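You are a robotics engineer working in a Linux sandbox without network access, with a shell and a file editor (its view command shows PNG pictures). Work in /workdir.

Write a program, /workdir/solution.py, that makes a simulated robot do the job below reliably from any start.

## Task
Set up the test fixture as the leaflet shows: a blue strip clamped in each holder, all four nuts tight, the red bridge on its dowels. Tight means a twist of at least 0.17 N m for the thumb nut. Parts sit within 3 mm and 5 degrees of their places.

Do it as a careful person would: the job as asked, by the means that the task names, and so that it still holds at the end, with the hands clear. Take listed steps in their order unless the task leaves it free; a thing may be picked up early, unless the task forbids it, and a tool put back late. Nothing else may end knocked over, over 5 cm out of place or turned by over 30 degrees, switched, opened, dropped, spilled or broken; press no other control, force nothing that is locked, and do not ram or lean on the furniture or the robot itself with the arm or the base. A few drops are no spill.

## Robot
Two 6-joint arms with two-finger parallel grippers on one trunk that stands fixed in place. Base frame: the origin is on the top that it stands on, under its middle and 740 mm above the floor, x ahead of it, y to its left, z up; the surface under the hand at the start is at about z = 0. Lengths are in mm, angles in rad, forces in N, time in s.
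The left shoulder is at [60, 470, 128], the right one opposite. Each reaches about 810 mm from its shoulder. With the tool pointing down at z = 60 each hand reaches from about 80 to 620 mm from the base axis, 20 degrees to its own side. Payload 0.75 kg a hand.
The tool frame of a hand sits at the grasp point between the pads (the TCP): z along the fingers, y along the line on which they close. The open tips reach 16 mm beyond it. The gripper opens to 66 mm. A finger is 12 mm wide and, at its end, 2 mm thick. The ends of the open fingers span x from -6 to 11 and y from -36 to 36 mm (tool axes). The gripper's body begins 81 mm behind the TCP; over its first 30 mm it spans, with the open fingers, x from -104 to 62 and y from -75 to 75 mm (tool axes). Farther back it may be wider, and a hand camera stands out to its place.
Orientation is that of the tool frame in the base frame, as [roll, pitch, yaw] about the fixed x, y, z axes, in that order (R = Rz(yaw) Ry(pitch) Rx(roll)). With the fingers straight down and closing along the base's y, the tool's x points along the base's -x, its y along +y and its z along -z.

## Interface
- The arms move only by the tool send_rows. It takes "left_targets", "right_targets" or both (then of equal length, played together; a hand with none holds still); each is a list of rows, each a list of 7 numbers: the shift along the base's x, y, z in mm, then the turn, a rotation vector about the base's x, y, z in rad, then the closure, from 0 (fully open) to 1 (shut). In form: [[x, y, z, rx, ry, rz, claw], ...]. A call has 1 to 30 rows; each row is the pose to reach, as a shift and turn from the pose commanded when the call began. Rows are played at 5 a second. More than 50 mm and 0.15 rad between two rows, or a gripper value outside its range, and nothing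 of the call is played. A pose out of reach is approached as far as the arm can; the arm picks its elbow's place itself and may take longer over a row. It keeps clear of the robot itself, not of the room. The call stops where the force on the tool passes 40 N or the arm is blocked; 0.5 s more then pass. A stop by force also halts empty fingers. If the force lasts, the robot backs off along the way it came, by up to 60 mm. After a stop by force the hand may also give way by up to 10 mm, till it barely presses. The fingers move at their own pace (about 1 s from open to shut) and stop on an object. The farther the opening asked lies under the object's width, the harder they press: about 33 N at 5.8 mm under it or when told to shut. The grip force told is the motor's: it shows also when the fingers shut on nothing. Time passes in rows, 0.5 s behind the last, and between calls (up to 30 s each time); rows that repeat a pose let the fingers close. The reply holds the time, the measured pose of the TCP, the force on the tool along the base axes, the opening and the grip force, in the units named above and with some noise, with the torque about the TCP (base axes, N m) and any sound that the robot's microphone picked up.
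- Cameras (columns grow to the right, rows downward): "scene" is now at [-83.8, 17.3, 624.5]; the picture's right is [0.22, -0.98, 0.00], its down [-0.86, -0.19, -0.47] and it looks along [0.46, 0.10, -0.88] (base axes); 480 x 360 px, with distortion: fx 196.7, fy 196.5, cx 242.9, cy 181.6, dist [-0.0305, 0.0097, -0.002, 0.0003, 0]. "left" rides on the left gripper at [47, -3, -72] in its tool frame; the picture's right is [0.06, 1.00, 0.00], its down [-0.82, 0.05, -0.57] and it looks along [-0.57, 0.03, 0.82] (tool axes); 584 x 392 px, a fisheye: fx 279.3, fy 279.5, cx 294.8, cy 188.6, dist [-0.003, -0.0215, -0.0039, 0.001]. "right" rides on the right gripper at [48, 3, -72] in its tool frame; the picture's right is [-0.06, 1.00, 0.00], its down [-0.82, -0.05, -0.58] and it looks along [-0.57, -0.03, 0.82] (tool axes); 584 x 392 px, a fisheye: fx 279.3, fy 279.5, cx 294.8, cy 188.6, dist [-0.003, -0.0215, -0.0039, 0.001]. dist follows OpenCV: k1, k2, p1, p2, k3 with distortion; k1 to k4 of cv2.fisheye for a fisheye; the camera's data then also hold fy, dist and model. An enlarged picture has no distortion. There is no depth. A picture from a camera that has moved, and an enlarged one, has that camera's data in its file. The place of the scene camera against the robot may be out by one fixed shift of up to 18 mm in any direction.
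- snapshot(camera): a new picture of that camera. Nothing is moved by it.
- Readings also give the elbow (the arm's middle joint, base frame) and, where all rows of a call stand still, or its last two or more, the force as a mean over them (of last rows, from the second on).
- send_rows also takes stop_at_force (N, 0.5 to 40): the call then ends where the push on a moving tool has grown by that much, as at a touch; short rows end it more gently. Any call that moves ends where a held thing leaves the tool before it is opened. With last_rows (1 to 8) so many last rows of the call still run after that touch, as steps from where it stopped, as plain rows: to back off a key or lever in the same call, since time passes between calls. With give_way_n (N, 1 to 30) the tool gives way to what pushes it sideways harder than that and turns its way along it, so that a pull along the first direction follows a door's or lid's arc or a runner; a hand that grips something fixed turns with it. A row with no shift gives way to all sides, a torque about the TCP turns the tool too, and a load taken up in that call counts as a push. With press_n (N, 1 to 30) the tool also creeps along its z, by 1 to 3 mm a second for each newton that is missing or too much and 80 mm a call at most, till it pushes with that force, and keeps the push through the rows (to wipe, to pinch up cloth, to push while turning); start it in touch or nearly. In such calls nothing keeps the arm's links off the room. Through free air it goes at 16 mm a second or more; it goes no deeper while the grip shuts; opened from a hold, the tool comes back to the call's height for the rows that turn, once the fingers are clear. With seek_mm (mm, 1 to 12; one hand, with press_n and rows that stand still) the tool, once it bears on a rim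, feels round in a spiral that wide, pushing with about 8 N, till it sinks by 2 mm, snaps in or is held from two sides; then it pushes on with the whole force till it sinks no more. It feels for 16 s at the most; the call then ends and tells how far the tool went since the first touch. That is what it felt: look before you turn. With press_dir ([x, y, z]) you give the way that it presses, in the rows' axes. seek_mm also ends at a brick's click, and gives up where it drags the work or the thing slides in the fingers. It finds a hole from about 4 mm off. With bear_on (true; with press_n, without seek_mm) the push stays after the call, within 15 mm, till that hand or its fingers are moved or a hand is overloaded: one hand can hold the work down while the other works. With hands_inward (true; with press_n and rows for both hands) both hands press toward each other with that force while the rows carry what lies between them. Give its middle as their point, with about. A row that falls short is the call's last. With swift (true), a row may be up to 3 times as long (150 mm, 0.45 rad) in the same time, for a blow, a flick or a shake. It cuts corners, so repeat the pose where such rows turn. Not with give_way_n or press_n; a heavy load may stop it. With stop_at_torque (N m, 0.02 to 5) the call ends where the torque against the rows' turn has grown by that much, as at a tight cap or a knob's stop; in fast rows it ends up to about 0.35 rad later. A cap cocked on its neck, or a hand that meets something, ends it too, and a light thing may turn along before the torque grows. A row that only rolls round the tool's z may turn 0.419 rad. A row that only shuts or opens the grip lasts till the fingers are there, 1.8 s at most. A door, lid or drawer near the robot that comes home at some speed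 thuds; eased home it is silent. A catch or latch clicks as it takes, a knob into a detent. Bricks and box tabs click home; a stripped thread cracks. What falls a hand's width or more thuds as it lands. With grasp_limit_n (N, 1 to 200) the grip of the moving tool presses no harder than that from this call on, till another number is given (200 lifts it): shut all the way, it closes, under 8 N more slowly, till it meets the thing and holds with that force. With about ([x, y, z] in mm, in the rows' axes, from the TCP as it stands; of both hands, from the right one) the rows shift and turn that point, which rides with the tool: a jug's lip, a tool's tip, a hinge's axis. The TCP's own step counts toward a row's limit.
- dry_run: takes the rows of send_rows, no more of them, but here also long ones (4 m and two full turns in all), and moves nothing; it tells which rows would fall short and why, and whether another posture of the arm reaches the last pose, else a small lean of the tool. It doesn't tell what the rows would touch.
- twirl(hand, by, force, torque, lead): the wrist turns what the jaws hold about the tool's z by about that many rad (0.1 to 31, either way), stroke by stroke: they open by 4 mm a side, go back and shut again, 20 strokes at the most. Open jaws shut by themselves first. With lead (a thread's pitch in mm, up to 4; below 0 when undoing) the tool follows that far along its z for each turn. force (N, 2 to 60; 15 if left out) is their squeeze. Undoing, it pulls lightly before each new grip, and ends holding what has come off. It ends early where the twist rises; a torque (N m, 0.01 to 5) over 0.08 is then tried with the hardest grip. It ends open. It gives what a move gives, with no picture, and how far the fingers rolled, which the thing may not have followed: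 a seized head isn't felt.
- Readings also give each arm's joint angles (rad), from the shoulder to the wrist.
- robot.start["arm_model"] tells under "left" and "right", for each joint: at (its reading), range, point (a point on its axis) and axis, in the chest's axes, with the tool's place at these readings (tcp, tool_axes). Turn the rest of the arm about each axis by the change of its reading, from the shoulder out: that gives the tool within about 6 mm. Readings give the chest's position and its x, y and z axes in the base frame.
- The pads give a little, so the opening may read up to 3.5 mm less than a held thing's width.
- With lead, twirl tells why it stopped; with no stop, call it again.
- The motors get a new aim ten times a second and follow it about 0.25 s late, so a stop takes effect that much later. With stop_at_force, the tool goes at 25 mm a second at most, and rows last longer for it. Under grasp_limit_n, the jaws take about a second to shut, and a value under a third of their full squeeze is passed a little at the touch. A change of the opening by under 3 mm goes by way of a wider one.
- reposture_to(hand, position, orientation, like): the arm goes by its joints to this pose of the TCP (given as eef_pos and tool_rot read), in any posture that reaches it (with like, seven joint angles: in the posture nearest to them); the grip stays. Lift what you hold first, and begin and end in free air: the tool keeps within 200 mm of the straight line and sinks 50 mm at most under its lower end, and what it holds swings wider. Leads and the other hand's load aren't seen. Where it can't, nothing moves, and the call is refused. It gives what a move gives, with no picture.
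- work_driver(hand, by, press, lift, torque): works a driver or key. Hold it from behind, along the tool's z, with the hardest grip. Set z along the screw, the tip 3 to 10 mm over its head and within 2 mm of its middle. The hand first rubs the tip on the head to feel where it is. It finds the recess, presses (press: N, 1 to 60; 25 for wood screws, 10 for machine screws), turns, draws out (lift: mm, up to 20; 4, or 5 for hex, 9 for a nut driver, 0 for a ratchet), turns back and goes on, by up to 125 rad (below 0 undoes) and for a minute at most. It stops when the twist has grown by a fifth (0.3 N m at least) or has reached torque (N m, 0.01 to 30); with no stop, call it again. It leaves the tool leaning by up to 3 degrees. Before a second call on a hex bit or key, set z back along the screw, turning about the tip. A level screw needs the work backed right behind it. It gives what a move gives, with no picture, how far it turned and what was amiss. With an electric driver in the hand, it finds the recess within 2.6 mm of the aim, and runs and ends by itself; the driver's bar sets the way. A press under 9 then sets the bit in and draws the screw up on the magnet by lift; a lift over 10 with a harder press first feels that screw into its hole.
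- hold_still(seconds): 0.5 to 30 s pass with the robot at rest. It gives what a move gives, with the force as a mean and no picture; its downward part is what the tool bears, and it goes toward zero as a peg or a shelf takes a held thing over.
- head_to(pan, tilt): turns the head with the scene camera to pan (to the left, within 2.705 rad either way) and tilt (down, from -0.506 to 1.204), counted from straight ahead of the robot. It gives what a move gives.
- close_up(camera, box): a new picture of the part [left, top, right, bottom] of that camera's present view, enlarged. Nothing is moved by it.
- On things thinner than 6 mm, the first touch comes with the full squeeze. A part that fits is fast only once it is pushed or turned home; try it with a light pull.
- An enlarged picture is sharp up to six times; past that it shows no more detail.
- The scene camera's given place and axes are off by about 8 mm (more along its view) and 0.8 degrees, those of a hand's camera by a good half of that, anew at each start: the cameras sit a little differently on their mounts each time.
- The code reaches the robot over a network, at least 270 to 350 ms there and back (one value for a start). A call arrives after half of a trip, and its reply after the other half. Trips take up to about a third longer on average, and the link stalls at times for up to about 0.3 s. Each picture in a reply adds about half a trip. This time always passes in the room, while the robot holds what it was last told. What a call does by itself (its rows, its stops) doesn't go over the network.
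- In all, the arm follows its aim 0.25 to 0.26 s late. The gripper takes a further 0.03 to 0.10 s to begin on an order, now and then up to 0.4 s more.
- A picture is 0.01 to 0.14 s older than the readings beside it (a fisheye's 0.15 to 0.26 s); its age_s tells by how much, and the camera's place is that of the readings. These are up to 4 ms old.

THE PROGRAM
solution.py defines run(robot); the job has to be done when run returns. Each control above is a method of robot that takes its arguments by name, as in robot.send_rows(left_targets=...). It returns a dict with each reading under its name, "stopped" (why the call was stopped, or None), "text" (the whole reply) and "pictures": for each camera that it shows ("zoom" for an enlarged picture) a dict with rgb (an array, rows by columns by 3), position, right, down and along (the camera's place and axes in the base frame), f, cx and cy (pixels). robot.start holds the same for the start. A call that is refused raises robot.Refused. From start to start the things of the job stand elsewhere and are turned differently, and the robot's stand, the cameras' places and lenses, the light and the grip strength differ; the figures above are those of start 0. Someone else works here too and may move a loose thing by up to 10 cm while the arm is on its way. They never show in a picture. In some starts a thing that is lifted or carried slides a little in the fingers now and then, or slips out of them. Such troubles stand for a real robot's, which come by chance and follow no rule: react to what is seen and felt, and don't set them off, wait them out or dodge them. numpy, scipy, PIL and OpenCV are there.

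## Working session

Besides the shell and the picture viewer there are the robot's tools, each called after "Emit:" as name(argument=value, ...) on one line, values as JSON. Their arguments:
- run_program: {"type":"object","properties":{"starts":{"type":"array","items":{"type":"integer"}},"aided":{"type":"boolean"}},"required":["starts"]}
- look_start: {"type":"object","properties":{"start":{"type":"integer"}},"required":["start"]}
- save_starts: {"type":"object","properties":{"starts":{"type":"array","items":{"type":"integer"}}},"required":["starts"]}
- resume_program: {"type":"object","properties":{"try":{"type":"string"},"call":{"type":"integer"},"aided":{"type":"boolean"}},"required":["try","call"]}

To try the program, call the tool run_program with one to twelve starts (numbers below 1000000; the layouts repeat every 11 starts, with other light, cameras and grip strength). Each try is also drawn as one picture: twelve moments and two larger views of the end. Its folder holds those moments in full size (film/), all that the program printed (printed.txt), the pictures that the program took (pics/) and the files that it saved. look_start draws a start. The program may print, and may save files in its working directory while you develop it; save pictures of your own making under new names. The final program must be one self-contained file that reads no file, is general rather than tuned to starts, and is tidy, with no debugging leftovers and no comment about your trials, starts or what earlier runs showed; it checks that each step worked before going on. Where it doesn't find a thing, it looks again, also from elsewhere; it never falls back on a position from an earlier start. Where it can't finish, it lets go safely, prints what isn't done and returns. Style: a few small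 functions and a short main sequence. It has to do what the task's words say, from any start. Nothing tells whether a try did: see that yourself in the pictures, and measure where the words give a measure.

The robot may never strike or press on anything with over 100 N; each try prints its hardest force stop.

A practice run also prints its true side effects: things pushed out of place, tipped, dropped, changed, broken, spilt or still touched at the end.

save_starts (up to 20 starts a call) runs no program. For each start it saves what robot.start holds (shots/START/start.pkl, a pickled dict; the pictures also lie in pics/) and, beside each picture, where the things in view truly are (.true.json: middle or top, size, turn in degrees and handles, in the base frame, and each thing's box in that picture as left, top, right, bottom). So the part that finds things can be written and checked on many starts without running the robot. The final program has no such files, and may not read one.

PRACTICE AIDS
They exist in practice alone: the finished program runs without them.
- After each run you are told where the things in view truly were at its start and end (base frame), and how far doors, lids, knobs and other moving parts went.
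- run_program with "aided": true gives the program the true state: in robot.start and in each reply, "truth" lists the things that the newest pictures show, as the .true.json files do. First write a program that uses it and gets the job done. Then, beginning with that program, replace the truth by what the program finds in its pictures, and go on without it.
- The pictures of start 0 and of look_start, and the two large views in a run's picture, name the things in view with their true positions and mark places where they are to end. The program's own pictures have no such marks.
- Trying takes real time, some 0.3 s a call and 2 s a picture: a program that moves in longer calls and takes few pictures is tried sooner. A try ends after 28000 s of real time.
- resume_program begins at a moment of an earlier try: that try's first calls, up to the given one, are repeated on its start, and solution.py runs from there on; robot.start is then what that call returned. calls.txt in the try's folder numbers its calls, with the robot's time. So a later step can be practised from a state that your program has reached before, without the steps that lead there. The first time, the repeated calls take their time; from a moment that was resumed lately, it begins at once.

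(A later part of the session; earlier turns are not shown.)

Emit:
run_program(starts=[23,25,26,28,30,31,32,33,35,38,40])

```text
start 23: the program ran to its end; ended at 1620 s after 844 calls; force stops 0; side effects: none; picture: runs/015_start23/film.png
truly, at the start (base frame, mm): strip holder middle [200.0, -183.0, 11.0], turned 82.0 degrees; test strip middle [63.0, -218.0, 21.0], turned 84.0 degrees; clamp disc middle [192.0, 196.0, 9.0], turned 94.0 degrees; clamp disc middle [188.0, 255.0, 9.0], turned 94.0 degrees; strip holder middle [255.0, -273.0, 11.0], turned 74.0 degrees; test strip middle [68.0, -168.0, 21.0], turned 84.0 degrees; clamp disc middle [184.0, 315.0, 9.0], turned 94.0 degrees; clamp disc middle [180.0, 375.0, 9.0], turned 94.0 degrees; shadow bridge middle [17.0, 239.0, 23.0], turned 123.0 degrees; thumb nut middle [258.0, 200.0, 12.0], turned 94.0 degrees; thumb nut middle [254.0, 260.0, 12.0], turned 94.0 degrees; thumb nut middle [250.0, 320.0, 12.0], turned 94.0 degrees; thumb nut middle [246.0, 379.0, 12.0], turned 94.0 degrees; clamp tray middle [218.0, 287.0, 5.0], turned 94.0 degrees
truly, at the end (base frame, mm): strip holder middle [121.0, 57.0, 55.0], turned 90.0 degrees; test strip middle [121.0, -52.0, 40.0], turned 90.0 degrees; clamp disc middle [70.0, -51.0, 46.0], turned 106.0 degrees; clamp disc middle [170.0, -53.0, 46.0], turned 75.0 degrees; strip holder middle [120.0, -52.0, 33.0], turned 90.0 degrees; test strip middle [120.0, 58.0, 62.0], turned 90.0 degrees; clamp disc middle [70.0, 59.0, 68.0], turned 56.0 degrees; clamp disc middle [170.0, 57.0, 68.0], turned 57.0 degrees; shadow bridge middle [120.0, -52.0, 37.0], turned 90.0 degrees; thumb nut middle [70.0, -52.0, 58.0], turned 11.0 degrees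; thumb nut middle [170.0, -52.0, 58.0], turned 27.0 degrees; thumb nut middle [70.0, 58.0, 80.0], turned 9.0 degrees; thumb nut middle [170.0, 58.0, 80.0], turned 3.0 degrees; clamp tray middle [221.0, 289.0, 5.0], turned 95.0 degrees; strip rest middle [66.0, -193.0, 10.0], turned 84.0 degrees

start 25: the program ran to its end; ended at 1622 s after 913 calls; force stops 0; side effects: none; picture: runs/015_start25/film.png
truly, at the start (base frame, mm): strip holder middle [10.0, 230.0, 11.0], turned -69.0 degrees; test strip middle [232.0, 276.0, 21.0], turned -115.0 degrees; clamp disc middle [68.0, -143.0, 9.0], turned -72.0 degrees; clamp disc middle [86.0, -200.0, 9.0], turned -72.0 degrees; strip holder middle [18.0, 319.0, 11.0], turned -74.0 degrees; test strip middle [211.0, 230.0, 21.0], turned -115.0 degrees; clamp disc middle [104.0, -257.0, 9.0], turned -72.0 degrees; clamp disc middle [123.0, -314.0, 9.0], turned -72.0 degrees; shadow bridge middle [256.0, -154.0, 23.0], turned -77.0 degrees; thumb nut middle [5.0, -163.0, 12.0], turned -72.0 degrees; thumb nut middle [23.0, -220.0, 12.0], turned -72.0 degrees; thumb nut middle [42.0, -277.0, 12.0], turned -72.0 degrees; thumb nut middle [60.0, -334.0, 12.0], turned -72.0 degrees; strip rest middle [221.0, 253.0, 10.0], turned -115.0 degrees; strip carton middle [540.0, 560.0, 23.0], turned -83.0 degrees
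truly, at the end (base frame, mm): strip holder middle [130.0, -9.0, 55.0], turned -90.0 degrees; test strip middle [129.0, 103.0, 40.0], turned -90.0 degrees; clamp disc middle [180.0, 101.0, 46.0], turned -84.0 degrees; clamp disc middle [80.0, 103.0, 46.0], turned -71.0 degrees; strip holder middle [130.0, 102.0, 33.0], turned -90.0 degrees; test strip middle [130.0, -9.0, 62.0], turned -90.0 degrees; clamp disc middle [180.0, -9.0, 68.0], turned -75.0 degrees; clamp disc middle [80.0, -8.0, 68.0], turned -53.0 degrees; shadow bridge middle [130.0, 102.0, 37.0], turned -90.0 degrees; thumb nut middle [180.0, 102.0, 58.0], turned -130.0 degrees; thumb nut middle [80.0, 102.0, 58.0], turned -121.0 degrees; thumb nut middle [180.0, -8.0, 80.0], turned -144.0 degrees; thumb nut middle [80.0, -8.0, 80.0], turned -124.0 degrees; strip rest middle [221.0, 253.0, 10.0], turned -115.0 degrees; clamp tray middle [65.0, -238.0, 5.0], turned -72.0 degrees; leaflet middle [434.0, 93.0, 133.0], turned -94.0 degrees

start 26: the program ran to its end; ended at 1553 s after 844 calls; force stops 0; side effects: none; picture: runs/015_start26/film.png
truly, at the start (base frame, mm): strip holder middle [46.0, 222.0, 11.0], turned -80.0 degrees; test strip middle [233.0, 303.0, 21.0], turned -91.0 degrees; clamp disc middle [113.0, -145.0, 9.0], turned -95.0 degrees; clamp disc middle [108.0, -205.0, 9.0], turned -95.0 degrees; strip holder middle [73.0, 308.0, 11.0], turned -92.0 degrees; test strip middle [232.0, 253.0, 21.0], turned -91.0 degrees; clamp disc middle [103.0, -265.0, 9.0], turned -95.0 degrees; clamp disc middle [99.0, -324.0, 9.0], turned -95.0 degrees; shadow bridge middle [262.0, -155.0, 23.0], turned -95.0 degrees; thumb nut middle [47.0, -140.0, 12.0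], turned -95.0 degrees; thumb nut middle [42.0, -199.0, 12.0], turned -95.0 degrees; thumb nut middle [38.0, -259.0, 12.0], turned -95.0 degrees; thumb nut middle [33.0, -319.0, 12.0], turned -95.0 degrees; strip rest middle [233.0, 278.0, 10.0], turned -91.0 degrees; strip carton middle [540.0, 560.0, 23.0], turned -83.0 degrees; clamp tray middle [74.0, -232.0, 5.0], turned -95.0 degrees
truly, at the end (base frame, mm): strip holder middle [130.0, -9.0, 55.0], turned -90.0 degrees; test strip middle [131.0, 101.0, 40.0], turned -90.0 degrees; clamp disc middle [180.0, 101.0, 46.0], turned -96.0 degrees; clamp disc middle [80.0, 103.0, 46.0], turned -90.0 degrees; strip holder middle [131.0, 101.0, 33.0], turned -90.0 degrees; test strip middle [130.0, -9.0, 62.0], turned -90.0 degrees; clamp disc middle [180.0, -9.0, 68.0], turned -95.0 degrees; clamp disc middle [79.0, -8.0, 68.0], turned -84.0 degrees; shadow bridge middle [130.0, 102.0, 37.0], turned -90.0 degrees; thumb nut middle [180.0, 102.0, 58.0], turned -140.0 degrees; thumb nut middle [80.0, 102.0, 58.0], turned -136.0 degrees; thumb nut middle [180.0, -8.0, 80.0], turned -148.0 degrees; thumb nut middle [80.0, -8.0, 80.0], turned -158.0 degrees; strip rest middle [233.0, 278.0, 10.0], turned -91.0 degrees; clamp tray middle [74.0, -232.0, 5.0], turned -95.0 degrees; strip carton middle [540.0, 560.0, 23.0], turned -83.0 degrees

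start 28: the program ran to its end; ended at 1621 s after 902 calls; force stops 0; side effects: none; picture: runs/015_start28/film.png
truly, at the start (base frame, mm): strip holder middle [-6.0, 250.0, 11.0], turned -98.0 degrees; test strip middle [212.0, 339.0, 21.0], turned -102.0 degrees; clamp disc middle [81.0, -144.0, 9.0], turned -93.0 degrees; clamp disc middle [77.0, -204.0, 9.0], turned -93.0 degrees; strip holder middle [36.0, 353.0, 11.0], turned -82.0 degrees; test strip middle [202.0, 290.0, 21.0], turned -102.0 degrees; clamp disc middle [74.0, -263.0, 9.0], turned -93.0 degrees; clamp disc middle [71.0, -323.0, 9.0], turned -93.0 degrees; shadow bridge middle [197.0, -170.0, 23.0], turned -61.0 degrees; thumb nut middle [15.0, -140.0, 12.0], turned -93.0 degrees; thumb nut middle [11.0, -200.0, 12.0], turned -93.0 degrees; thumb nut middle [8.0, -260.0, 12.0], turned -93.0 degrees; thumb nut middle [5.0, -320.0, 12.0], turned -93.0 degrees; strip carton middle [540.0, 560.0, 23.0], turned -83.0 degrees; strip rest middle [207.0, 315.0, 10.0], turned -102.0 degrees; gear carton middle [540.0, 820.0, 35.0], turned -97.0 degrees
truly, at the end (base frame, mm): strip holder middle [129.0, -8.0, 55.0], turned -90.0 degrees; test strip middle [129.0, 103.0, 40.0], turned -91.0 degrees; clamp disc middle [180.0, 102.0, 46.0], turned -103.0 degrees; clamp disc middle [80.0, 103.0, 46.0], turned -98.0 degrees; strip holder middle [129.0, 102.0, 33.0], turned -91.0 degrees; test strip middle [129.0, -7.0, 62.0], turned 90.0 degrees; clamp disc middle [180.0, -9.0, 68.0], turned -105.0 degrees; clamp disc middle [79.0, -8.0, 68.0], turned -94.0 degrees; shadow bridge middle [130.0, 102.0, 37.0], turned -90.0 degrees; thumb nut middle [180.0, 102.0, 58.0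], turned -149.0 degrees; thumb nut middle [80.0, 102.0, 58.0], turned -135.0 degrees; thumb nut middle [180.0, -8.0, 80.0], turned -164.0 degrees; thumb nut middle [80.0, -8.0, 80.0], turned -149.0 degrees; strip rest middle [207.0, 315.0, 10.0], turned -102.0 degrees; clamp tray middle [44.0, -232.0, 5.0], turned -93.0 degrees; strip carton middle [540.0, 560.0, 23.0], turned -83.0 degrees

start 30: the program ran to its end; ended at 1892 s after 1008 calls; force stops 0; side effects: none; picture: runs/015_start30/film.png
truly, at the start (base frame, mm): strip holder middle [205.0, -198.0, 11.0], turned 75.0 degrees; test strip middle [-13.0, -260.0, 21.0], turned 104.0 degrees; clamp disc middle [184.0, 193.0, 9.0], turned 83.0 degrees; clamp disc middle [191.0, 253.0, 9.0], turned 83.0 degrees; strip holder middle [223.0, -300.0, 11.0], turned 68.0 degrees; test strip middle [-25.0, -212.0, 21.0], turned 104.0 degrees; clamp disc middle [199.0, 312.0, 9.0], turned 83.0 degrees; clamp disc middle [206.0, 372.0, 9.0], turned 83.0 degrees; shadow bridge middle [-27.0, 116.0, 23.0], turned 106.0 degrees; thumb nut middle [249.0, 185.0, 12.0], turned 83.0 degrees; thumb nut middle [257.0, 244.0, 12.0], turned 83.0 degrees; thumb nut middle [264.0, 304.0, 12.0], turned 83.0 degrees; thumb nut middle [272.0, 364.0, 12.0], turned 83.0 degrees; clamp tray middle [227.0, 278.0, 5.0], turned 83.0 degrees
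truly, at the end (base frame, mm): strip holder middle [120.0, 58.0, 55.0], turned 90.0 degrees; test strip middle [121.0, -53.0, 40.0], turned 90.0 degrees; clamp disc middle [70.0, -52.0, 46.0], turned 90.0 degrees; clamp disc middle [170.0, -51.0, 46.0], turned 62.0 degrees; strip holder middle [120.0, -52.0, 33.0], turned 90.0 degrees; test strip middle [121.0, 57.0, 62.0], turned 90.0 degrees; clamp disc middle [70.0, 59.0, 68.0], turned 45.0 degrees; clamp disc middle [170.0, 58.0, 68.0], turned 41.0 degrees; shadow bridge middle [120.0, -52.0, 37.0], turned 90.0 degrees; thumb nut middle [70.0, -52.0, 58.0], turned 22.0 degrees; thumb nut middle [170.0, -52.0, 58.0], turned 27.0 degrees; thumb nut middle [70.0, 58.0, 80.0], turned -8.0 degrees; thumb nut middle [170.0, 58.0, 80.0], turned -7.0 degrees; clamp tray middle [227.0, 278.0, 5.0], turned 83.0 degrees; strip rest middle [-19.0, -236.0, 10.0], turned 104.0 degrees

start 31: the program ran to its end; ended at 1591 s after 939 calls; force stops 0; side effects: none; picture: runs/015_start31/film.png
truly, at the start (base frame, mm): strip holder middle [15.0, 227.0, 11.0], turned -105.0 degrees; test strip middle [174.0, 298.0, 21.0], turned -97.0 degrees; clamp disc middle [78.0, -170.0, 9.0], turned -97.0 degrees; clamp disc middle [71.0, -230.0, 9.0], turned -97.0 degrees; strip holder middle [9.0, 316.0, 11.0], turned -93.0 degrees; test strip middle [168.0, 248.0, 21.0], turned -97.0 degrees; clamp disc middle [64.0, -289.0, 9.0], turned -97.0 degrees; clamp disc middle [57.0, -349.0, 9.0], turned -97.0 degrees; shadow bridge middle [167.0, -151.0, 23.0], turned -81.0 degrees; thumb nut middle [13.0, -162.0, 12.0], turned -97.0 degrees; thumb nut middle [6.0, -222.0, 12.0], turned -97.0 degrees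; thumb nut middle [-1.0, -282.0, 12.0], turned -97.0 degrees; thumb nut middle [-9.0, -341.0, 12.0], turned -97.0 degrees; strip carton middle [540.0, 560.0, 23.0], turned -83.0 degrees; leaflet middle [430.0, 155.0, 133.0], turned -95.0 degrees; strip rest middle [171.0, 273.0, 10.0], turned -97.0 degrees
truly, at the end (base frame, mm): strip holder middle [131.0, -8.0, 55.0], turned -90.0 degrees; test strip middle [130.0, 103.0, 40.0], turned -89.0 degrees; clamp disc middle [180.0, 102.0, 46.0], turned -106.0 degrees; clamp disc middle [80.0, 103.0, 46.0], turned -105.0 degrees; strip holder middle [130.0, 103.0, 33.0], turned -90.0 degrees; test strip middle [130.0, -8.0, 62.0], turned -90.0 degrees; clamp disc middle [180.0, -8.0, 68.0], turned -113.0 degrees; clamp disc middle [80.0, -8.0, 68.0], turned -103.0 degrees; shadow bridge middle [130.0, 102.0, 37.0], turned -90.0 degrees; thumb nut middle [180.0, 102.0, 58.0], turned -139.0 degrees; thumb nut middle [80.0, 102.0, 58.0], turned -134.0 degrees; thumb nut middle [180.0, -8.0, 80.0], turned -157.0 degrees; thumb nut middle [80.0, -8.0, 80.0], turned -135.0 degrees; strip rest middle [171.0, 273.0, 10.0], turned -97.0 degrees; leaflet middle [430.0, 155.0, 133.0], turned -95.0 degrees; clamp tray middle [36.0, -256.0, 5.0], turned -97.0 degrees

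start 32: the program ran to its end; ended at 1530 s after 857 calls; force stops 0; side effects: none; picture: runs/015_start32/film.png
truly, at the start (base frame, mm): strip holder middle [15.0, 249.0, 11.0], turned -102.0 degrees; test strip middle [187.0, 279.0, 21.0], turned -126.0 degrees; clamp disc middle [129.0, -156.0, 9.0], turned -100.0 degrees; clamp disc middle [119.0, -215.0, 9.0], turned -100.0 degrees; strip holder middle [7.0, 337.0, 11.0], turned -75.0 degrees; test strip middle [158.0, 239.0, 21.0], turned -126.0 degrees; clamp disc middle [109.0, -274.0, 9.0], turned -100.0 degrees; clamp disc middle [99.0, -333.0, 9.0], turned -100.0 degrees; shadow bridge middle [276.0, -182.0, 23.0], turned -47.0 degrees; thumb nut middle [64.0, -145.0, 12.0], turned -100.0 degrees; thumb nut middle [54.0, -204.0, 12.0], turned -100.0 degrees; thumb nut middle [44.0, -263.0, 12.0], turned -100.0 degrees; thumb nut middle [34.0, -322.0, 12.0], turned -100.0 degrees; strip carton middle [540.0, 560.0, 23.0], turned -83.0 degrees; leaflet middle [403.0, 166.0, 133.0], turned -103.0 degrees; strip rest middle [172.0, 259.0, 10.0], turned -126.0 degrees
truly, at the end (base frame, mm): strip holder middle [130.0, -7.0, 55.0], turned -90.0 degrees; test strip middle [130.0, 103.0, 40.0], turned -89.0 degrees; clamp disc middle [179.0, 102.0, 46.0], turned -99.0 degrees; clamp disc middle [80.0, 101.0, 46.0], turned -88.0 degrees; strip holder middle [130.0, 102.0, 33.0], turned -89.0 degrees; test strip middle [130.0, -7.0, 62.0], turned -90.0 degrees; clamp disc middle [180.0, -8.0, 68.0], turned -99.0 degrees; clamp disc middle [80.0, -9.0, 68.0], turned -85.0 degrees; shadow bridge middle [130.0, 102.0, 37.0], turned 90.0 degrees; thumb nut middle [180.0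, 102.0, 58.0], turned -144.0 degrees; thumb nut middle [80.0, 102.0, 58.0], turned -136.0 degrees; thumb nut middle [180.0, -8.0, 80.0], turned -174.0 degrees; thumb nut middle [80.0, -8.0, 80.0], turned -155.0 degrees; strip rest middle [172.0, 259.0, 10.0], turned -126.0 degrees; leaflet middle [403.0, 166.0, 133.0], turned -103.0 degrees; clamp tray middle [83.0, -239.0, 5.0], turned -100.0 degrees

start 33: the program ran to its end; ended at 1680 s after 862 calls; force stops 0; side effects: none; picture: runs/015_start33/film.png
truly, at the start (base frame, mm): strip holder middle [24.0, 239.0, 11.0], turned -65.0 degrees; test strip middle [177.0, 303.0, 21.0], turned -97.0 degrees; clamp disc middle [80.0, -131.0, 9.0], turned -92.0 degrees; clamp disc middle [79.0, -191.0, 9.0], turned -92.0 degrees; strip holder middle [-8.0, 336.0, 11.0], turned -93.0 degrees; test strip middle [171.0, 253.0, 21.0], turned -97.0 degrees; clamp disc middle [77.0, -251.0, 9.0], turned -92.0 degrees; clamp disc middle [76.0, -311.0, 9.0], turned -92.0 degrees; shadow bridge middle [213.0, -145.0, 23.0], turned -105.0 degrees; thumb nut middle [14.0, -130.0, 12.0], turned -92.0 degrees; thumb nut middle [13.0, -189.0, 12.0], turned -92.0 degrees; thumb nut middle [11.0, -249.0, 12.0], turned -92.0 degrees; thumb nut middle [10.0, -309.0, 12.0], turned -92.0 degrees; strip rest middle [174.0, 278.0, 10.0], turned -97.0 degrees; strip carton middle [540.0, 560.0, 23.0], turned -83.0 degrees; clamp tray middle [46.0, -220.0, 5.0], turned -92.0 degrees
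truly, at the end (base frame, mm): strip holder middle [130.0, -8.0, 55.0], turned -90.0 degrees; test strip middle [130.0, 103.0, 40.0], turned -90.0 degrees; clamp disc middle [180.0, 103.0, 46.0], turned -100.0 degrees; clamp disc middle [80.0, 103.0, 46.0], turned -89.0 degrees; strip holder middle [130.0, 103.0, 33.0], turned -90.0 degrees; test strip middle [130.0, -9.0, 62.0], turned -90.0 degrees; clamp disc middle [180.0, -9.0, 68.0], turned -101.0 degrees; clamp disc middle [80.0, -9.0, 68.0], turned -89.0 degrees; shadow bridge middle [130.0, 102.0, 37.0], turned -90.0 degrees; thumb nut middle [180.0, 102.0, 58.0], turned -157.0 degrees; thumb nut middle [80.0, 102.0, 58.0], turned -133.0 degrees; thumb nut middle [180.0, -8.0, 80.0], turned -150.0 degrees; thumb nut middle [80.0, -8.0, 80.0], turned -158.0 degrees; strip rest middle [174.0, 278.0, 10.0], turned -97.0 degrees; clamp tray middle [46.0, -220.0, 5.0], turned -92.0 degrees; strip carton middle [540.0, 560.0, 23.0], turned -83.0 degrees

start 35: the program ran to its end; ended at 1670 s after 885 calls; force stops 0; side effects: none; picture: runs/015_start35/film.png
truly, at the start (base frame, mm): strip holder middle [178.0, -186.0, 11.0], turned 89.0 degrees; test strip middle [30.0, -234.0, 21.0], turned 113.0 degrees; clamp disc middle [186.0, 206.0, 9.0], turned 84.0 degrees; clamp disc middle [192.0, 265.0, 9.0], turned 84.0 degrees; strip holder middle [261.0, -269.0, 11.0], turned 86.0 degrees; test strip middle [10.0, -188.0, 21.0], turned 113.0 degrees; clamp disc middle [198.0, 325.0, 9.0], turned 84.0 degrees; clamp disc middle [205.0, 385.0, 9.0], turned 84.0 degrees; shadow bridge middle [-36.0, 119.0, 23.0], turned 71.0 degrees; thumb nut middle [251.0, 199.0, 12.0],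 turned 84.0 degrees; thumb nut middle [258.0, 258.0, 12.0], turned 84.0 degrees; thumb nut middle [264.0, 318.0, 12.0], turned 84.0 degrees; thumb nut middle [270.0, 378.0, 12.0], turned 84.0 degrees; clamp tray middle [227.0, 292.0, 5.0], turned 84.0 degrees
truly, at the end (base frame, mm): strip holder middle [120.0, 58.0, 55.0], turned 90.0 degrees; test strip middle [121.0, -52.0, 40.0], turned 90.0 degrees; clamp disc middle [70.0, -53.0, 46.0], turned 52.0 degrees; clamp disc middle [170.0, -53.0, 46.0], turned 59.0 degrees; strip holder middle [121.0, -53.0, 33.0], turned 90.0 degrees; test strip middle [120.0, 58.0, 62.0], turned 89.0 degrees; clamp disc middle [70.0, 59.0, 68.0], turned 40.0 degrees; clamp disc middle [170.0, 59.0, 68.0], turned 25.0 degrees; shadow bridge middle [120.0, -52.0, 37.0], turned 90.0 degrees; thumb nut middle [70.0, -52.0, 58.0], turned 19.0 degrees; thumb nut middle [170.0, -52.0, 58.0], turned 25.0 degrees; thumb nut middle [70.0, 58.0, 80.0], turned 3.0 degrees; thumb nut middle [170.0, 58.0, 80.0], turned 2.0 degrees; clamp tray middle [227.0, 292.0, 5.0], turned 84.0 degrees; strip rest middle [20.0, -211.0, 10.0], turned 113.0 degrees

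start 38: the program ran to its end; ended at 1681 s after 918 calls; force stops 0; side effects: none; picture: runs/015_start38/film.png
truly, at the start (base frame, mm): strip holder middle [76.0, 223.0, 11.0], turned -59.0 degrees; test strip middle [270.0, 318.0, 21.0], turned -112.0 degrees; clamp disc middle [115.0, -139.0, 9.0], turned -96.0 degrees; clamp disc middle [109.0, -199.0, 9.0], turned -96.0 degrees; strip holder middle [71.0, 344.0, 11.0], turned -77.0 degrees; test strip middle [251.0, 272.0, 21.0], turned -112.0 degrees; clamp disc middle [103.0, -258.0, 9.0], turned -96.0 degrees; clamp disc middle [97.0, -318.0, 9.0], turned -96.0 degrees; shadow bridge middle [194.0, -219.0, 23.0], turned -92.0 degrees; thumb nut middle [50.0, -132.0, 12.0], turned -96.0 degrees; thumb nut middle [44.0, -192.0, 12.0], turned -96.0 degrees; thumb nut middle [38.0, -252.0, 12.0], turned -96.0 degrees; thumb nut middle [32.0, -312.0, 12.0], turned -96.0 degrees; strip carton middle [540.0, 560.0, 23.0], turned -83.0 degrees; strip rest middle [260.0, 295.0, 10.0], turned -112.0 degrees; leaflet middle [371.0, -47.0, 133.0], turned -96.0 degrees
truly, at the end (base frame, mm): strip holder middle [130.0, -7.0, 55.0], turned -90.0 degrees; test strip middle [129.0, 103.0, 40.0], turned -90.0 degrees; clamp disc middle [180.0, 103.0, 46.0], turned -96.0 degrees; clamp disc middle [80.0, 103.0, 46.0], turned -87.0 degrees; strip holder middle [129.0, 103.0, 33.0], turned -90.0 degrees; test strip middle [130.0, -7.0, 62.0], turned -90.0 degrees; clamp disc middle [180.0, -9.0, 68.0], turned -97.0 degrees; clamp disc middle [79.0, -8.0, 68.0], turned -124.0 degrees; shadow bridge middle [130.0, 102.0, 37.0], turned -90.0 degrees; thumb nut middle [180.0, 102.0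, 58.0], turned -140.0 degrees; thumb nut middle [80.0, 102.0, 58.0], turned -135.0 degrees; thumb nut middle [180.0, -8.0, 80.0], turned -128.0 degrees; thumb nut middle [80.0, -8.0, 80.0], turned -150.0 degrees; strip rest middle [260.0, 295.0, 10.0], turned -112.0 degrees; clamp tray middle [74.0, -225.0, 5.0], turned -96.0 degrees; strip carton middle [540.0, 560.0, 23.0], turned -83.0 degrees

start 40: the program ran to its end; ended at 1601 s after 869 calls; force stops 0; side effects: none; picture: runs/015_start40/film.png
truly, at the start (base frame, mm): strip holder middle [68.0, 234.0, 11.0], turned -65.0 degrees; test strip middle [247.0, 287.0, 21.0], turned -85.0 degrees; clamp disc middle [104.0, -129.0, 9.0], turned -97.0 degrees; clamp disc middle [97.0, -188.0, 9.0], turned -97.0 degrees; strip holder middle [75.0, 331.0, 11.0], turned -74.0 degrees; test strip middle [252.0, 237.0, 21.0], turned -85.0 degrees; clamp disc middle [89.0, -248.0, 9.0], turned -97.0 degrees; clamp disc middle [82.0, -307.0, 9.0], turned -97.0 degrees; shadow bridge middle [248.0, -201.0, 23.0], turned -86.0 degrees; thumb nut middle [38.0, -121.0, 12.0], turned -97.0 degrees; thumb nut middle [31.0, -180.0, 12.0], turned -97.0 degrees; thumb nut middle [24.0, -240.0, 12.0], turned -97.0 degrees; thumb nut middle [17.0, -300.0, 12.0], turned -97.0 degrees; strip carton middle [540.0, 560.0, 23.0], turned -83.0 degrees; strip rest middle [249.0, 262.0, 10.0], turned -85.0 degrees; leaflet middle [430.0, -49.0, 133.0], turned -100.0 degrees
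truly, at the end (base frame, mm): strip holder middle [130.0, -9.0, 55.0], turned -90.0 degrees; test strip middle [129.0, 102.0, 40.0], turned -90.0 degrees; clamp disc middle [180.0, 103.0, 46.0], turned -102.0 degrees; clamp disc middle [80.0, 101.0, 46.0], turned -93.0 degrees; strip holder middle [130.0, 102.0, 33.0], turned -90.0 degrees; test strip middle [130.0, -9.0, 62.0], turned -90.0 degrees; clamp disc middle [180.0, -7.0, 68.0], turned -115.0 degrees; clamp disc middle [79.0, -8.0, 68.0], turned -90.0 degrees; shadow bridge middle [130.0, 102.0, 37.0], turned -90.0 degrees; thumb nut middle [180.0, 102.0, 58.0], turned -145.0 degrees; thumb nut middle [80.0, 102.0, 58.0], turned -140.0 degrees; thumb nut middle [180.0, -8.0, 80.0], turned -146.0 degrees; thumb nut middle [80.0, -8.0, 80.0], turned -146.0 degrees; strip rest middle [249.0, 262.0, 10.0], turned -85.0 degrees; clamp tray middle [61.0, -214.0, 5.0], turned -97.0 degrees; strip carton middle [540.0, 560.0, 23.0], turned -83.0 degrees
```

```bash
cd /workdir; ls; ls runs | tail -15; wc -l src/*; cat src/a_vision.py
```

```text
build.sh
exp
pics
runs
shots
solution.py
src
src_v1
src_v2
src_v3
start0
tmp
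tools
014_start29
014_start30
014_start31
014_start32
015_start23
015_start25
015_start26
015_start28
015_start30
015_start31
015_start32
015_start33
015_start35
015_start38
015_start40
  326 src/a_vision.py
  210 src/b_arm.py
  420 src/c_job.py
   73 src/z_dev.py
 1029 total
"""Sets up the test fixture: holders, strips, clamp discs, thumb nuts and bridge.

Every thing has a wire model that is fitted to the edges in a picture. The bolted-down
base plate serves as the reference by which the cameras and the arms are calibrated.
Poses are 4 x 4 matrices, in mm. A part's origin is under its middle, x along its length.
"""
from contextlib import suppress
from dataclasses import dataclass
from itertools import product

import cv2
import numpy as np
from numpy.linalg import inv, norm, solve
from scipy.spatial.transform import Rotation

# ---------------------------------------------------------------- poses

SIGNS = (1, -1)
DOWN = np.diag([-1.0, 1, -1, 1])


def pose(shift=(0, 0, 0), turn=(0, 0, 0)):
    T = np.eye(4)
    T[:3, :3], T[:3, 3] = Rotation.from_rotvec(turn).as_matrix(), shift
    return T


def pose6(x):
    return pose(x[:3], x[3:])


def vector6(T):
    return np.r_[T[:3, 3], Rotation.from_matrix(T[:3, :3]).as_rotvec()]


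def offset(A, B):
    """Shift and turn, in base axes, that take pose B to pose A."""
    return np.r_[A[:3, 3] - B[:3, 3], vector6(A @ inv(B))[3:]]


def upright(place, yaw=0.0):
    return pose(place, (0, 0, yaw))


def raised(T, by):
    return pose((0, 0, by)) @ T


def yaw_of(T):
    return np.arctan2(T[1, 0], T[0, 0])


def level(T):
    return upright(T[:3, 3], yaw_of(T))


def apart(A, B):
    return norm(A[:2, 3] - B[:2, 3])


def apply(T, points):
    return np.asarray(points) @ T[:3, :3].T + T[:3, 3]


def unit(v):
    return v / (norm(v, axis=-1, keepdims=True) + 1e-12)


def doubt(mm, rad):
    """Covariance of a pose."""
    return np.diag(np.r_[np.ones(3) * mm, np.ones(3) * rad] ** 2)


# ---------------------------------------------------------------- models

class Solid:
    """A convex body between two polygons, with points sampled along its edges."""

    def __init__(self, low, high, hole=False):
        n = len(low)
        after = np.roll(np.arange(n), -1)
        anchors = np.vstack([low, low[0], high[0]])
        normals = unit(np.vstack([np.cross(high[after] - low, high - low[after]), [[0, 0, 1]] * 2]))
        normals *= np.sign(((anchors - (low + high).mean(0) / 2) * normals).sum(1))[:, None]
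        self.hole, self.normals, self.levels = hole, normals, (normals * anchors).sum(1)
        edges = [(high[i], high[after[i]], i, n + 1, False) for i in range(n)]
        if not hole:
            edges += [(low[i], low[after[i]], i, n, False) for i in range(n)]
            edges += [(low[i], high[i], i, (i - 1) % n, n > 4) for i in range(n)]
        rows = []
        for a, b, *faces in edges:
            count = max(1, int(norm(b - a) / 1.5))
            rows += [[*(a + (b - a) * (k + .5) / count), *(b - a) / count, *faces] for k in range(count)]
        rows = np.array(rows)
        self.samples, self.faces, self.round = rows[:, :6], rows[:, 6:8].astype(int), rows[:, 8] > 0

    def facing(self, eye):
        """The samples (point, step along the edge) that are turned to the eye."""
        front = (self.normals @ eye > self.levels)[self.faces]
        outer = np.where(self.round, front[:, 0] != front[:, 1], front.any(1))
        return self.samples[front[:, 1] if self.hole else outer]

    def hides(self, eye, points, margin):
        slope = (points - eye) @ self.normals.T + 1e-9
        t = (self.levels + margin - self.normals @ eye) / slope
        return np.where(slope < 0, t, 0).max(1) < np.where(slope > 0, t, 1).min(1).clip(max=1)


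def prism(outline, z0, z1, hole=False):
    return Solid(*(np.c_[outline, np.full(len(outline), z)] for z in (z0, z1)), hole)


def rectangle(x0, x1, y0, y1):
    return np.array([[x0, y0], [x1, y0], [x1, y1], [x0, y1]], float)


def block(x, y, z0, z1, length, width):
    return prism(rectangle(x - length / 2, x + length / 2, y - width / 2, y + width / 2), z0, z1)


def rod(x, y, z0, z1, diameter, hole=False):
    n = 20 if diameter < 14 else 60
    angles = np.arange(n) * 2 * np.pi / n
    radius = diameter / 2 / np.cos(np.pi / n)
    return prism(np.c_[x + radius * np.cos(angles), y + radius * np.sin(angles)], z0, z1, hole)


def finger_tips(gap, back=30):
    """The last `back` mm of both fingers, in the tool frame."""
    def section(s, h):
        inner, outer = gap / 2 + .1 + .099 * h, gap / 2 + 1.96 + .447 * h
        return np.c_[rectangle(-1.4 - .361 * h, 8.4 + .197 * h, s * inner, s * outer), np.full(4, 16 - h)]
    return [Solid(section(s, back), section(s, 0)) for s in SIGNS]


def whole_fingers(gap):
    return finger_tips(gap, 60) + [block(0, s * (gap / 2 + 21), -55, -38, 54, 32) for s in SIGNS]


PLATE_TOP = 14
RIB_TOP = 17.2  # of a holder, where the strip lies
PADS = ((52, 22), (-58, 44))  # y and top of the low and of the high pad
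STUDS = [(50 * s, y, z) for y, z in PADS for s in SIGNS]


@dataclass
class Hold:
    """A way to pinch a part: its width there, the place of the fingertips and the hand's yaw."""
    width: float
    place: tuple
    yaw: float = 0
    firm: bool = True  # else it only serves to drag the part into the open


@dataclass(eq=False)
class Kind:
    name: str
    solids: list
    top: float           # height of the face by which it is recognised
    holds: tuple = ()
    round: bool = False
    entry: float = 0     # height over its seat at which it meets its studs, pins or dowels
    rests_at: float = 0  # usual height of what it is laid out on
    span: float = 0      # from its middle to the farthest hole or end that has to fit
    tint: tuple = None   # weights of red, green and blue that make it stand out
    least: float = .5    # score from which a fit is believed


PLATE = Kind("base plate", top=PLATE_TOP, solids=(
    [block(0, 0, 0, PLATE_TOP, 169.4, 235.3)]
    + [block(0, y, PLATE_TOP, z - .2, 123.1, 33.1) for y, z in PADS]
    + [rod(x, y, z, z + 32.8, 5.7) for x, y, z in STUDS]
    + [rod(x, y, z + 32.8, z + 38.7, 4.8) for x, y, z in STUDS]
    + [rod(0, PADS[0][0] + 31 * s, PLATE_TOP, 28.6, 5.6) for s in SIGNS]))
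HOLDER = Kind("strip holder", top=19.8, entry=39.5, span=50, solids=(
    [block(50.3 * s, 0, 0, 19.8, 23.1, 35.8) for s in SIGNS]
    + [block(0, 0, 0, 10, 77.4, 35.8), block(0, 0, 10, 17.1, 77.4, 14)]
    + [rod(50 * s, 0, 0, 19.8, 7.4, hole=True) for s in SIGNS]
    + [rod(24 * s, 12.05 * t, 10, 21.1, 4) for s in SIGNS for t in SIGNS]),
    holds=(Hold(36, (0, 0, 3.5)), Hold(52, (0, 15, 13), np.pi / 2, firm=False)))
STRIP = Kind("strip", top=2.3, entry=5, rests_at=20, span=33, tint=(-1, 0, 1), least=.78,
             solids=[block(0, 0, 0, 2.3, 75.9, 18.9)], holds=(Hold(19, (0, 0, -2.5)),))
DISC = Kind("clamp disc", top=9, round=True, entry=19.5, rests_at=4, holds=(Hold(34, (0, 0, 3)),),
            solids=[rod(0, 0, .3, 9, 33.6), rod(0, 0, 0, 9, 8.85, hole=True)])
NUT = Kind("thumb nut", top=15, round=True, entry=6, rests_at=4, holds=(Hold(24, (0, 0, 3.5)),),
           solids=[rod(0, 0, 2.8, 15, 24.2), rod(0, 0, 0, 15, 6.25, hole=True)])
BRIDGE = Kind("bridge", top=45, entry=15, span=31, tint=(1, -1, 0), least=.6, solids=(
    [block(0, 0, 36.4, 45, 77.8, 25.9), rod(0, 0, 0, 45, 10, hole=True)]
    + [rod(31 * s, 0, .2, 36.4, 15.7) for s in SIGNS]), holds=(Hold(26, (0, 0, 35)),))


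# ---------------------------------------------------------------- seeing

def edge_map(rgb, tint=None):
    """Edge strength (0 to 1) times cosine and sine of twice the angle of the edge's normal."""
    image = cv2.GaussianBlur(rgb.astype(np.float32), (0, 0), .8) + 40
    if tint:
        image = np.dstack([.5 * (image @ tint) / cv2.GaussianBlur(image.mean(2), (0, 0), 8)] * 3)
    else:
        image = np.log(image)
    z = ((cv2.Scharr(image, -1, 1, 0) + 1j * cv2.Scharr(image, -1, 0, 1)) ** 2).mean(2) / 32 ** 2
    z *= cv2.dilate(image.mean(2), np.ones((9, 9))) > .02
    z /= cv2.dilate(abs(z), np.ones((5, 5))) + .015 ** 2
    return np.dstack([z.real, z.imag]).astype(np.float32)


def doubled(normals):
    return np.c_[normals[:, 0] ** 2 - normals[:, 1] ** 2, 2 * normals[:, 0] * normals[:, 1]]


def correlate(image, template):
    return cv2.filter2D(image.astype(np.float32), -1, template, borderType=cv2.BORDER_CONSTANT)


@dataclass
class Fit:
    pose: np.ndarray
    cov: np.ndarray
    score: float  # share of the visible outline that lies on edges
    size: float   # pixels of visible outline


class View:
    """An enlarged picture and its camera's pose. A body is a pair (solids, pose)."""

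    def __init__(self, picture):
        self.rgb, self.f, self.centre = picture["rgb"], picture["f"], (picture["cx"], picture["cy"])
        axes = Rotation.from_matrix(np.c_[picture["right"], picture["down"], picture["along"]])
        self.camera = pose(picture["position"], axes.as_rotvec())
        self.edges, self.fingers = None, []

    def pixels(self, T, points):
        p = apply(inv(self.camera) @ T, points)
        return self.f * p[..., :2] / np.maximum(p[..., 2:], 1) + self.centre

    def inside(self, uv):
        return ((uv > 3) & (uv < np.array(self.rgb.shape[1::-1]) - 4)).all(-1)

    def response(self, uv, normals, blur=0):
        edges = cv2.GaussianBlur(self.edges, (0, 0), blur) if blur else self.edges
        return (cv2.remap(edges, uv.astype(np.float32), None, cv2.INTER_LINEAR) * doubled(normals)).sum(-1)

    def outline(self, bodies, T, cover):
        """Visible edge samples of bodies that are given in the frame T; cover may hide them."""
        eye, seen = self.camera[:3, 3], []
        for solids, B in bodies:
            samples = np.vstack([solid.facing(apply(inv(T @ B), eye)) for solid in solids])
            seen.append(np.c_[apply(B, samples[:, :3]), samples[:, 3:] @ B[:3, :3].T])
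        seen = np.vstack(seen)
        seen = seen[self.inside(self.pixels(T, seen[:, :3]))]
        for solids, B, margin in [(s, T @ B, -.15) for s, B in bodies] + [(s, B, .4) for s, B in cover]:
            local = apply(inv(B), eye), apply(inv(B) @ T, seen[:, :3])
            seen = seen[~np.any([solid.hides(*local, margin) for solid in solids if not solid.hole], 0)]
        return seen

    def project(self, T, samples):
        """Pixels, normals and weights of samples, and how they move along the normals with T."""
        points = samples[:, :3]
        uv = self.pixels(T, points)
        along = self.pixels(T, points + samples[:, 3:]) - uv
        normals = unit(along[:, ::-1] * [1, -1])
        slopes = [((self.pixels(T @ pose6(d), points) - uv) * normals).sum(1) / 1e-4 for d in np.eye(6) * 1e-4]
        return uv, normals, np.minimum(norm(along, axis=1) / 3, 1), np.stack(slopes, 1)

    def search(self, samples, T, cov):
        """A rough correction of T: random trials that narrow in on ever sharper edge maps."""
        rng, samples = np.random.default_rng(0), samples[::max(1, len(samples) // 300)]
        _, normals, weights, _ = self.project(T, samples)
        trials = rng.multivariate_normal(np.zeros(6), cov, 1500)
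        for blur in (6, 5, 4, 3, 3, 2, 2, 1.5):
            turned = samples[:, :3] @ Rotation.from_rotvec(-trials[:, 3:]).as_matrix()
            uv = self.pixels(T, turned + trials[:, None, :3])
            best = trials[np.argsort(-self.response(uv, normals, blur).clip(0, .8 / blur) @ weights)[:50]]
            noise = rng.multivariate_normal(np.zeros(6), .3 * np.cov(best.T) + 1e-4 * blur * cov, 1500)
            trials = np.vstack([best, np.repeat(best, 30, 0) + noise * rng.uniform(0, 1.3, (1500, 1))])
        return best[0]

    def refine(self, bodies, guess, cov, cover, x):
        """Pulls the outline onto the nearest edges, beginning with the correction x of the guess."""
        for reach in (3, 2, 1.4, 1, 1):
            T = guess @ pose6(x)
            samples = self.outline(bodies, T, cover)
            if len(samples) < 20:
                return Fit(guess, cov, 0, 0)
            uv, normals, weights, J = self.project(T, samples)
            steps = np.arange(-4 * reach, 4 * reach + .1, .5)[:, None]
            strength, dx = self.response(uv + steps[..., None] * normals, normals).clip(0) ** 2, np.zeros(6)
            for _ in range(15):
                pull = strength * np.exp(-.5 * ((steps - J @ dx) / reach) ** 2) + 1e-12
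                trust = weights * pull.sum(0) / (pull.sum(0) + 1) / reach ** 2
                info = J.T @ (J * trust[:, None]) + inv(cov)
                dx = solve(info, J.T @ (trust * (pull * steps).sum(0) / pull.sum(0)) - solve(cov, x))
            x = vector6(pose6(x) @ pose6(dx))
        return Fit(guess @ pose6(x), inv(info), trust.sum() / weights.sum() / .68, 3 * weights.sum())

    def fit(self, bodies, guess, cov, cover=(), tint=None):
        """The pose near the guess at which the bodies' outline best matches the picture."""
        self.edges, cover = edge_map(self.rgb, tint), [*cover, *self.fingers]
        samples = self.outline(bodies, guess, cover)
        starts = [np.zeros(6)] + ([self.search(samples, guess, cov)] if len(samples) >= 20 else [])
        return max((self.refine(bodies, guess, cov, cover, x) for x in starts), key=lambda fit: fit.score)

    def fit_part(self, kind, guess, cov, cover=()):
        return self.fit([(kind.solids, np.eye(4))], guess, cov, cover, kind.tint)

    def candidates(self, kind, middle, half, count=6):
        """Upright poses at which the picture, seen as from above, is most like the part's top."""
        x, y = np.meshgrid(*(np.arange(-half, half + 1) + m for m in middle[:2]))
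        uv = self.pixels(np.eye(4), np.dstack([x, y, np.full(x.shape, middle[2] + kind.top)]))
        plan = cv2.remap(self.rgb, uv.astype(np.float32), None, cv2.INTER_LINEAR, borderMode=cv2.BORDER_REPLICATE)
        edges = cv2.GaussianBlur(edge_map(plan, kind.tint) * self.inside(uv)[..., None], (0, 0), 1)
        rim = np.vstack([solid.samples for solid in kind.solids])
        rim = rim[(abs(rim[:, 2] - kind.top) < .1) & (rim[:, 5] == 0)]
        size = int(norm(rim[:, :2], axis=1).max()) + 2
        yaws, matches = [0] if kind.round else np.arange(-np.pi / 2, np.pi / 2, 3 / size), []
        for yaw in yaws:
            turn, template = upright((0, 0, 0), yaw), np.zeros((2 * size + 1, 2 * size + 1, 2), np.float32)
            u, v, _ = np.round(apply(turn, rim[:, :3]) + size).astype(int).T
            np.add.at(template, (v, u), -doubled(unit(apply(turn, rim[:, 3:]))) / len(rim))
            matches.append(correlate(edges[..., 0], template[..., 0]) + correlate(edges[..., 1], template[..., 1]))
        best, found = np.max(matches, 0), []
        while len(found) < count and best.max() > .2:
            v, u = np.unravel_index(best.argmax(), best.shape)
            found.append(upright((x[v, u], y[v, u], middle[2]), yaws[np.argmax([m[v, u] for m in matches])]))
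            cv2.circle(best, (int(u), int(v)), 12, 0, -1)
        return found
```

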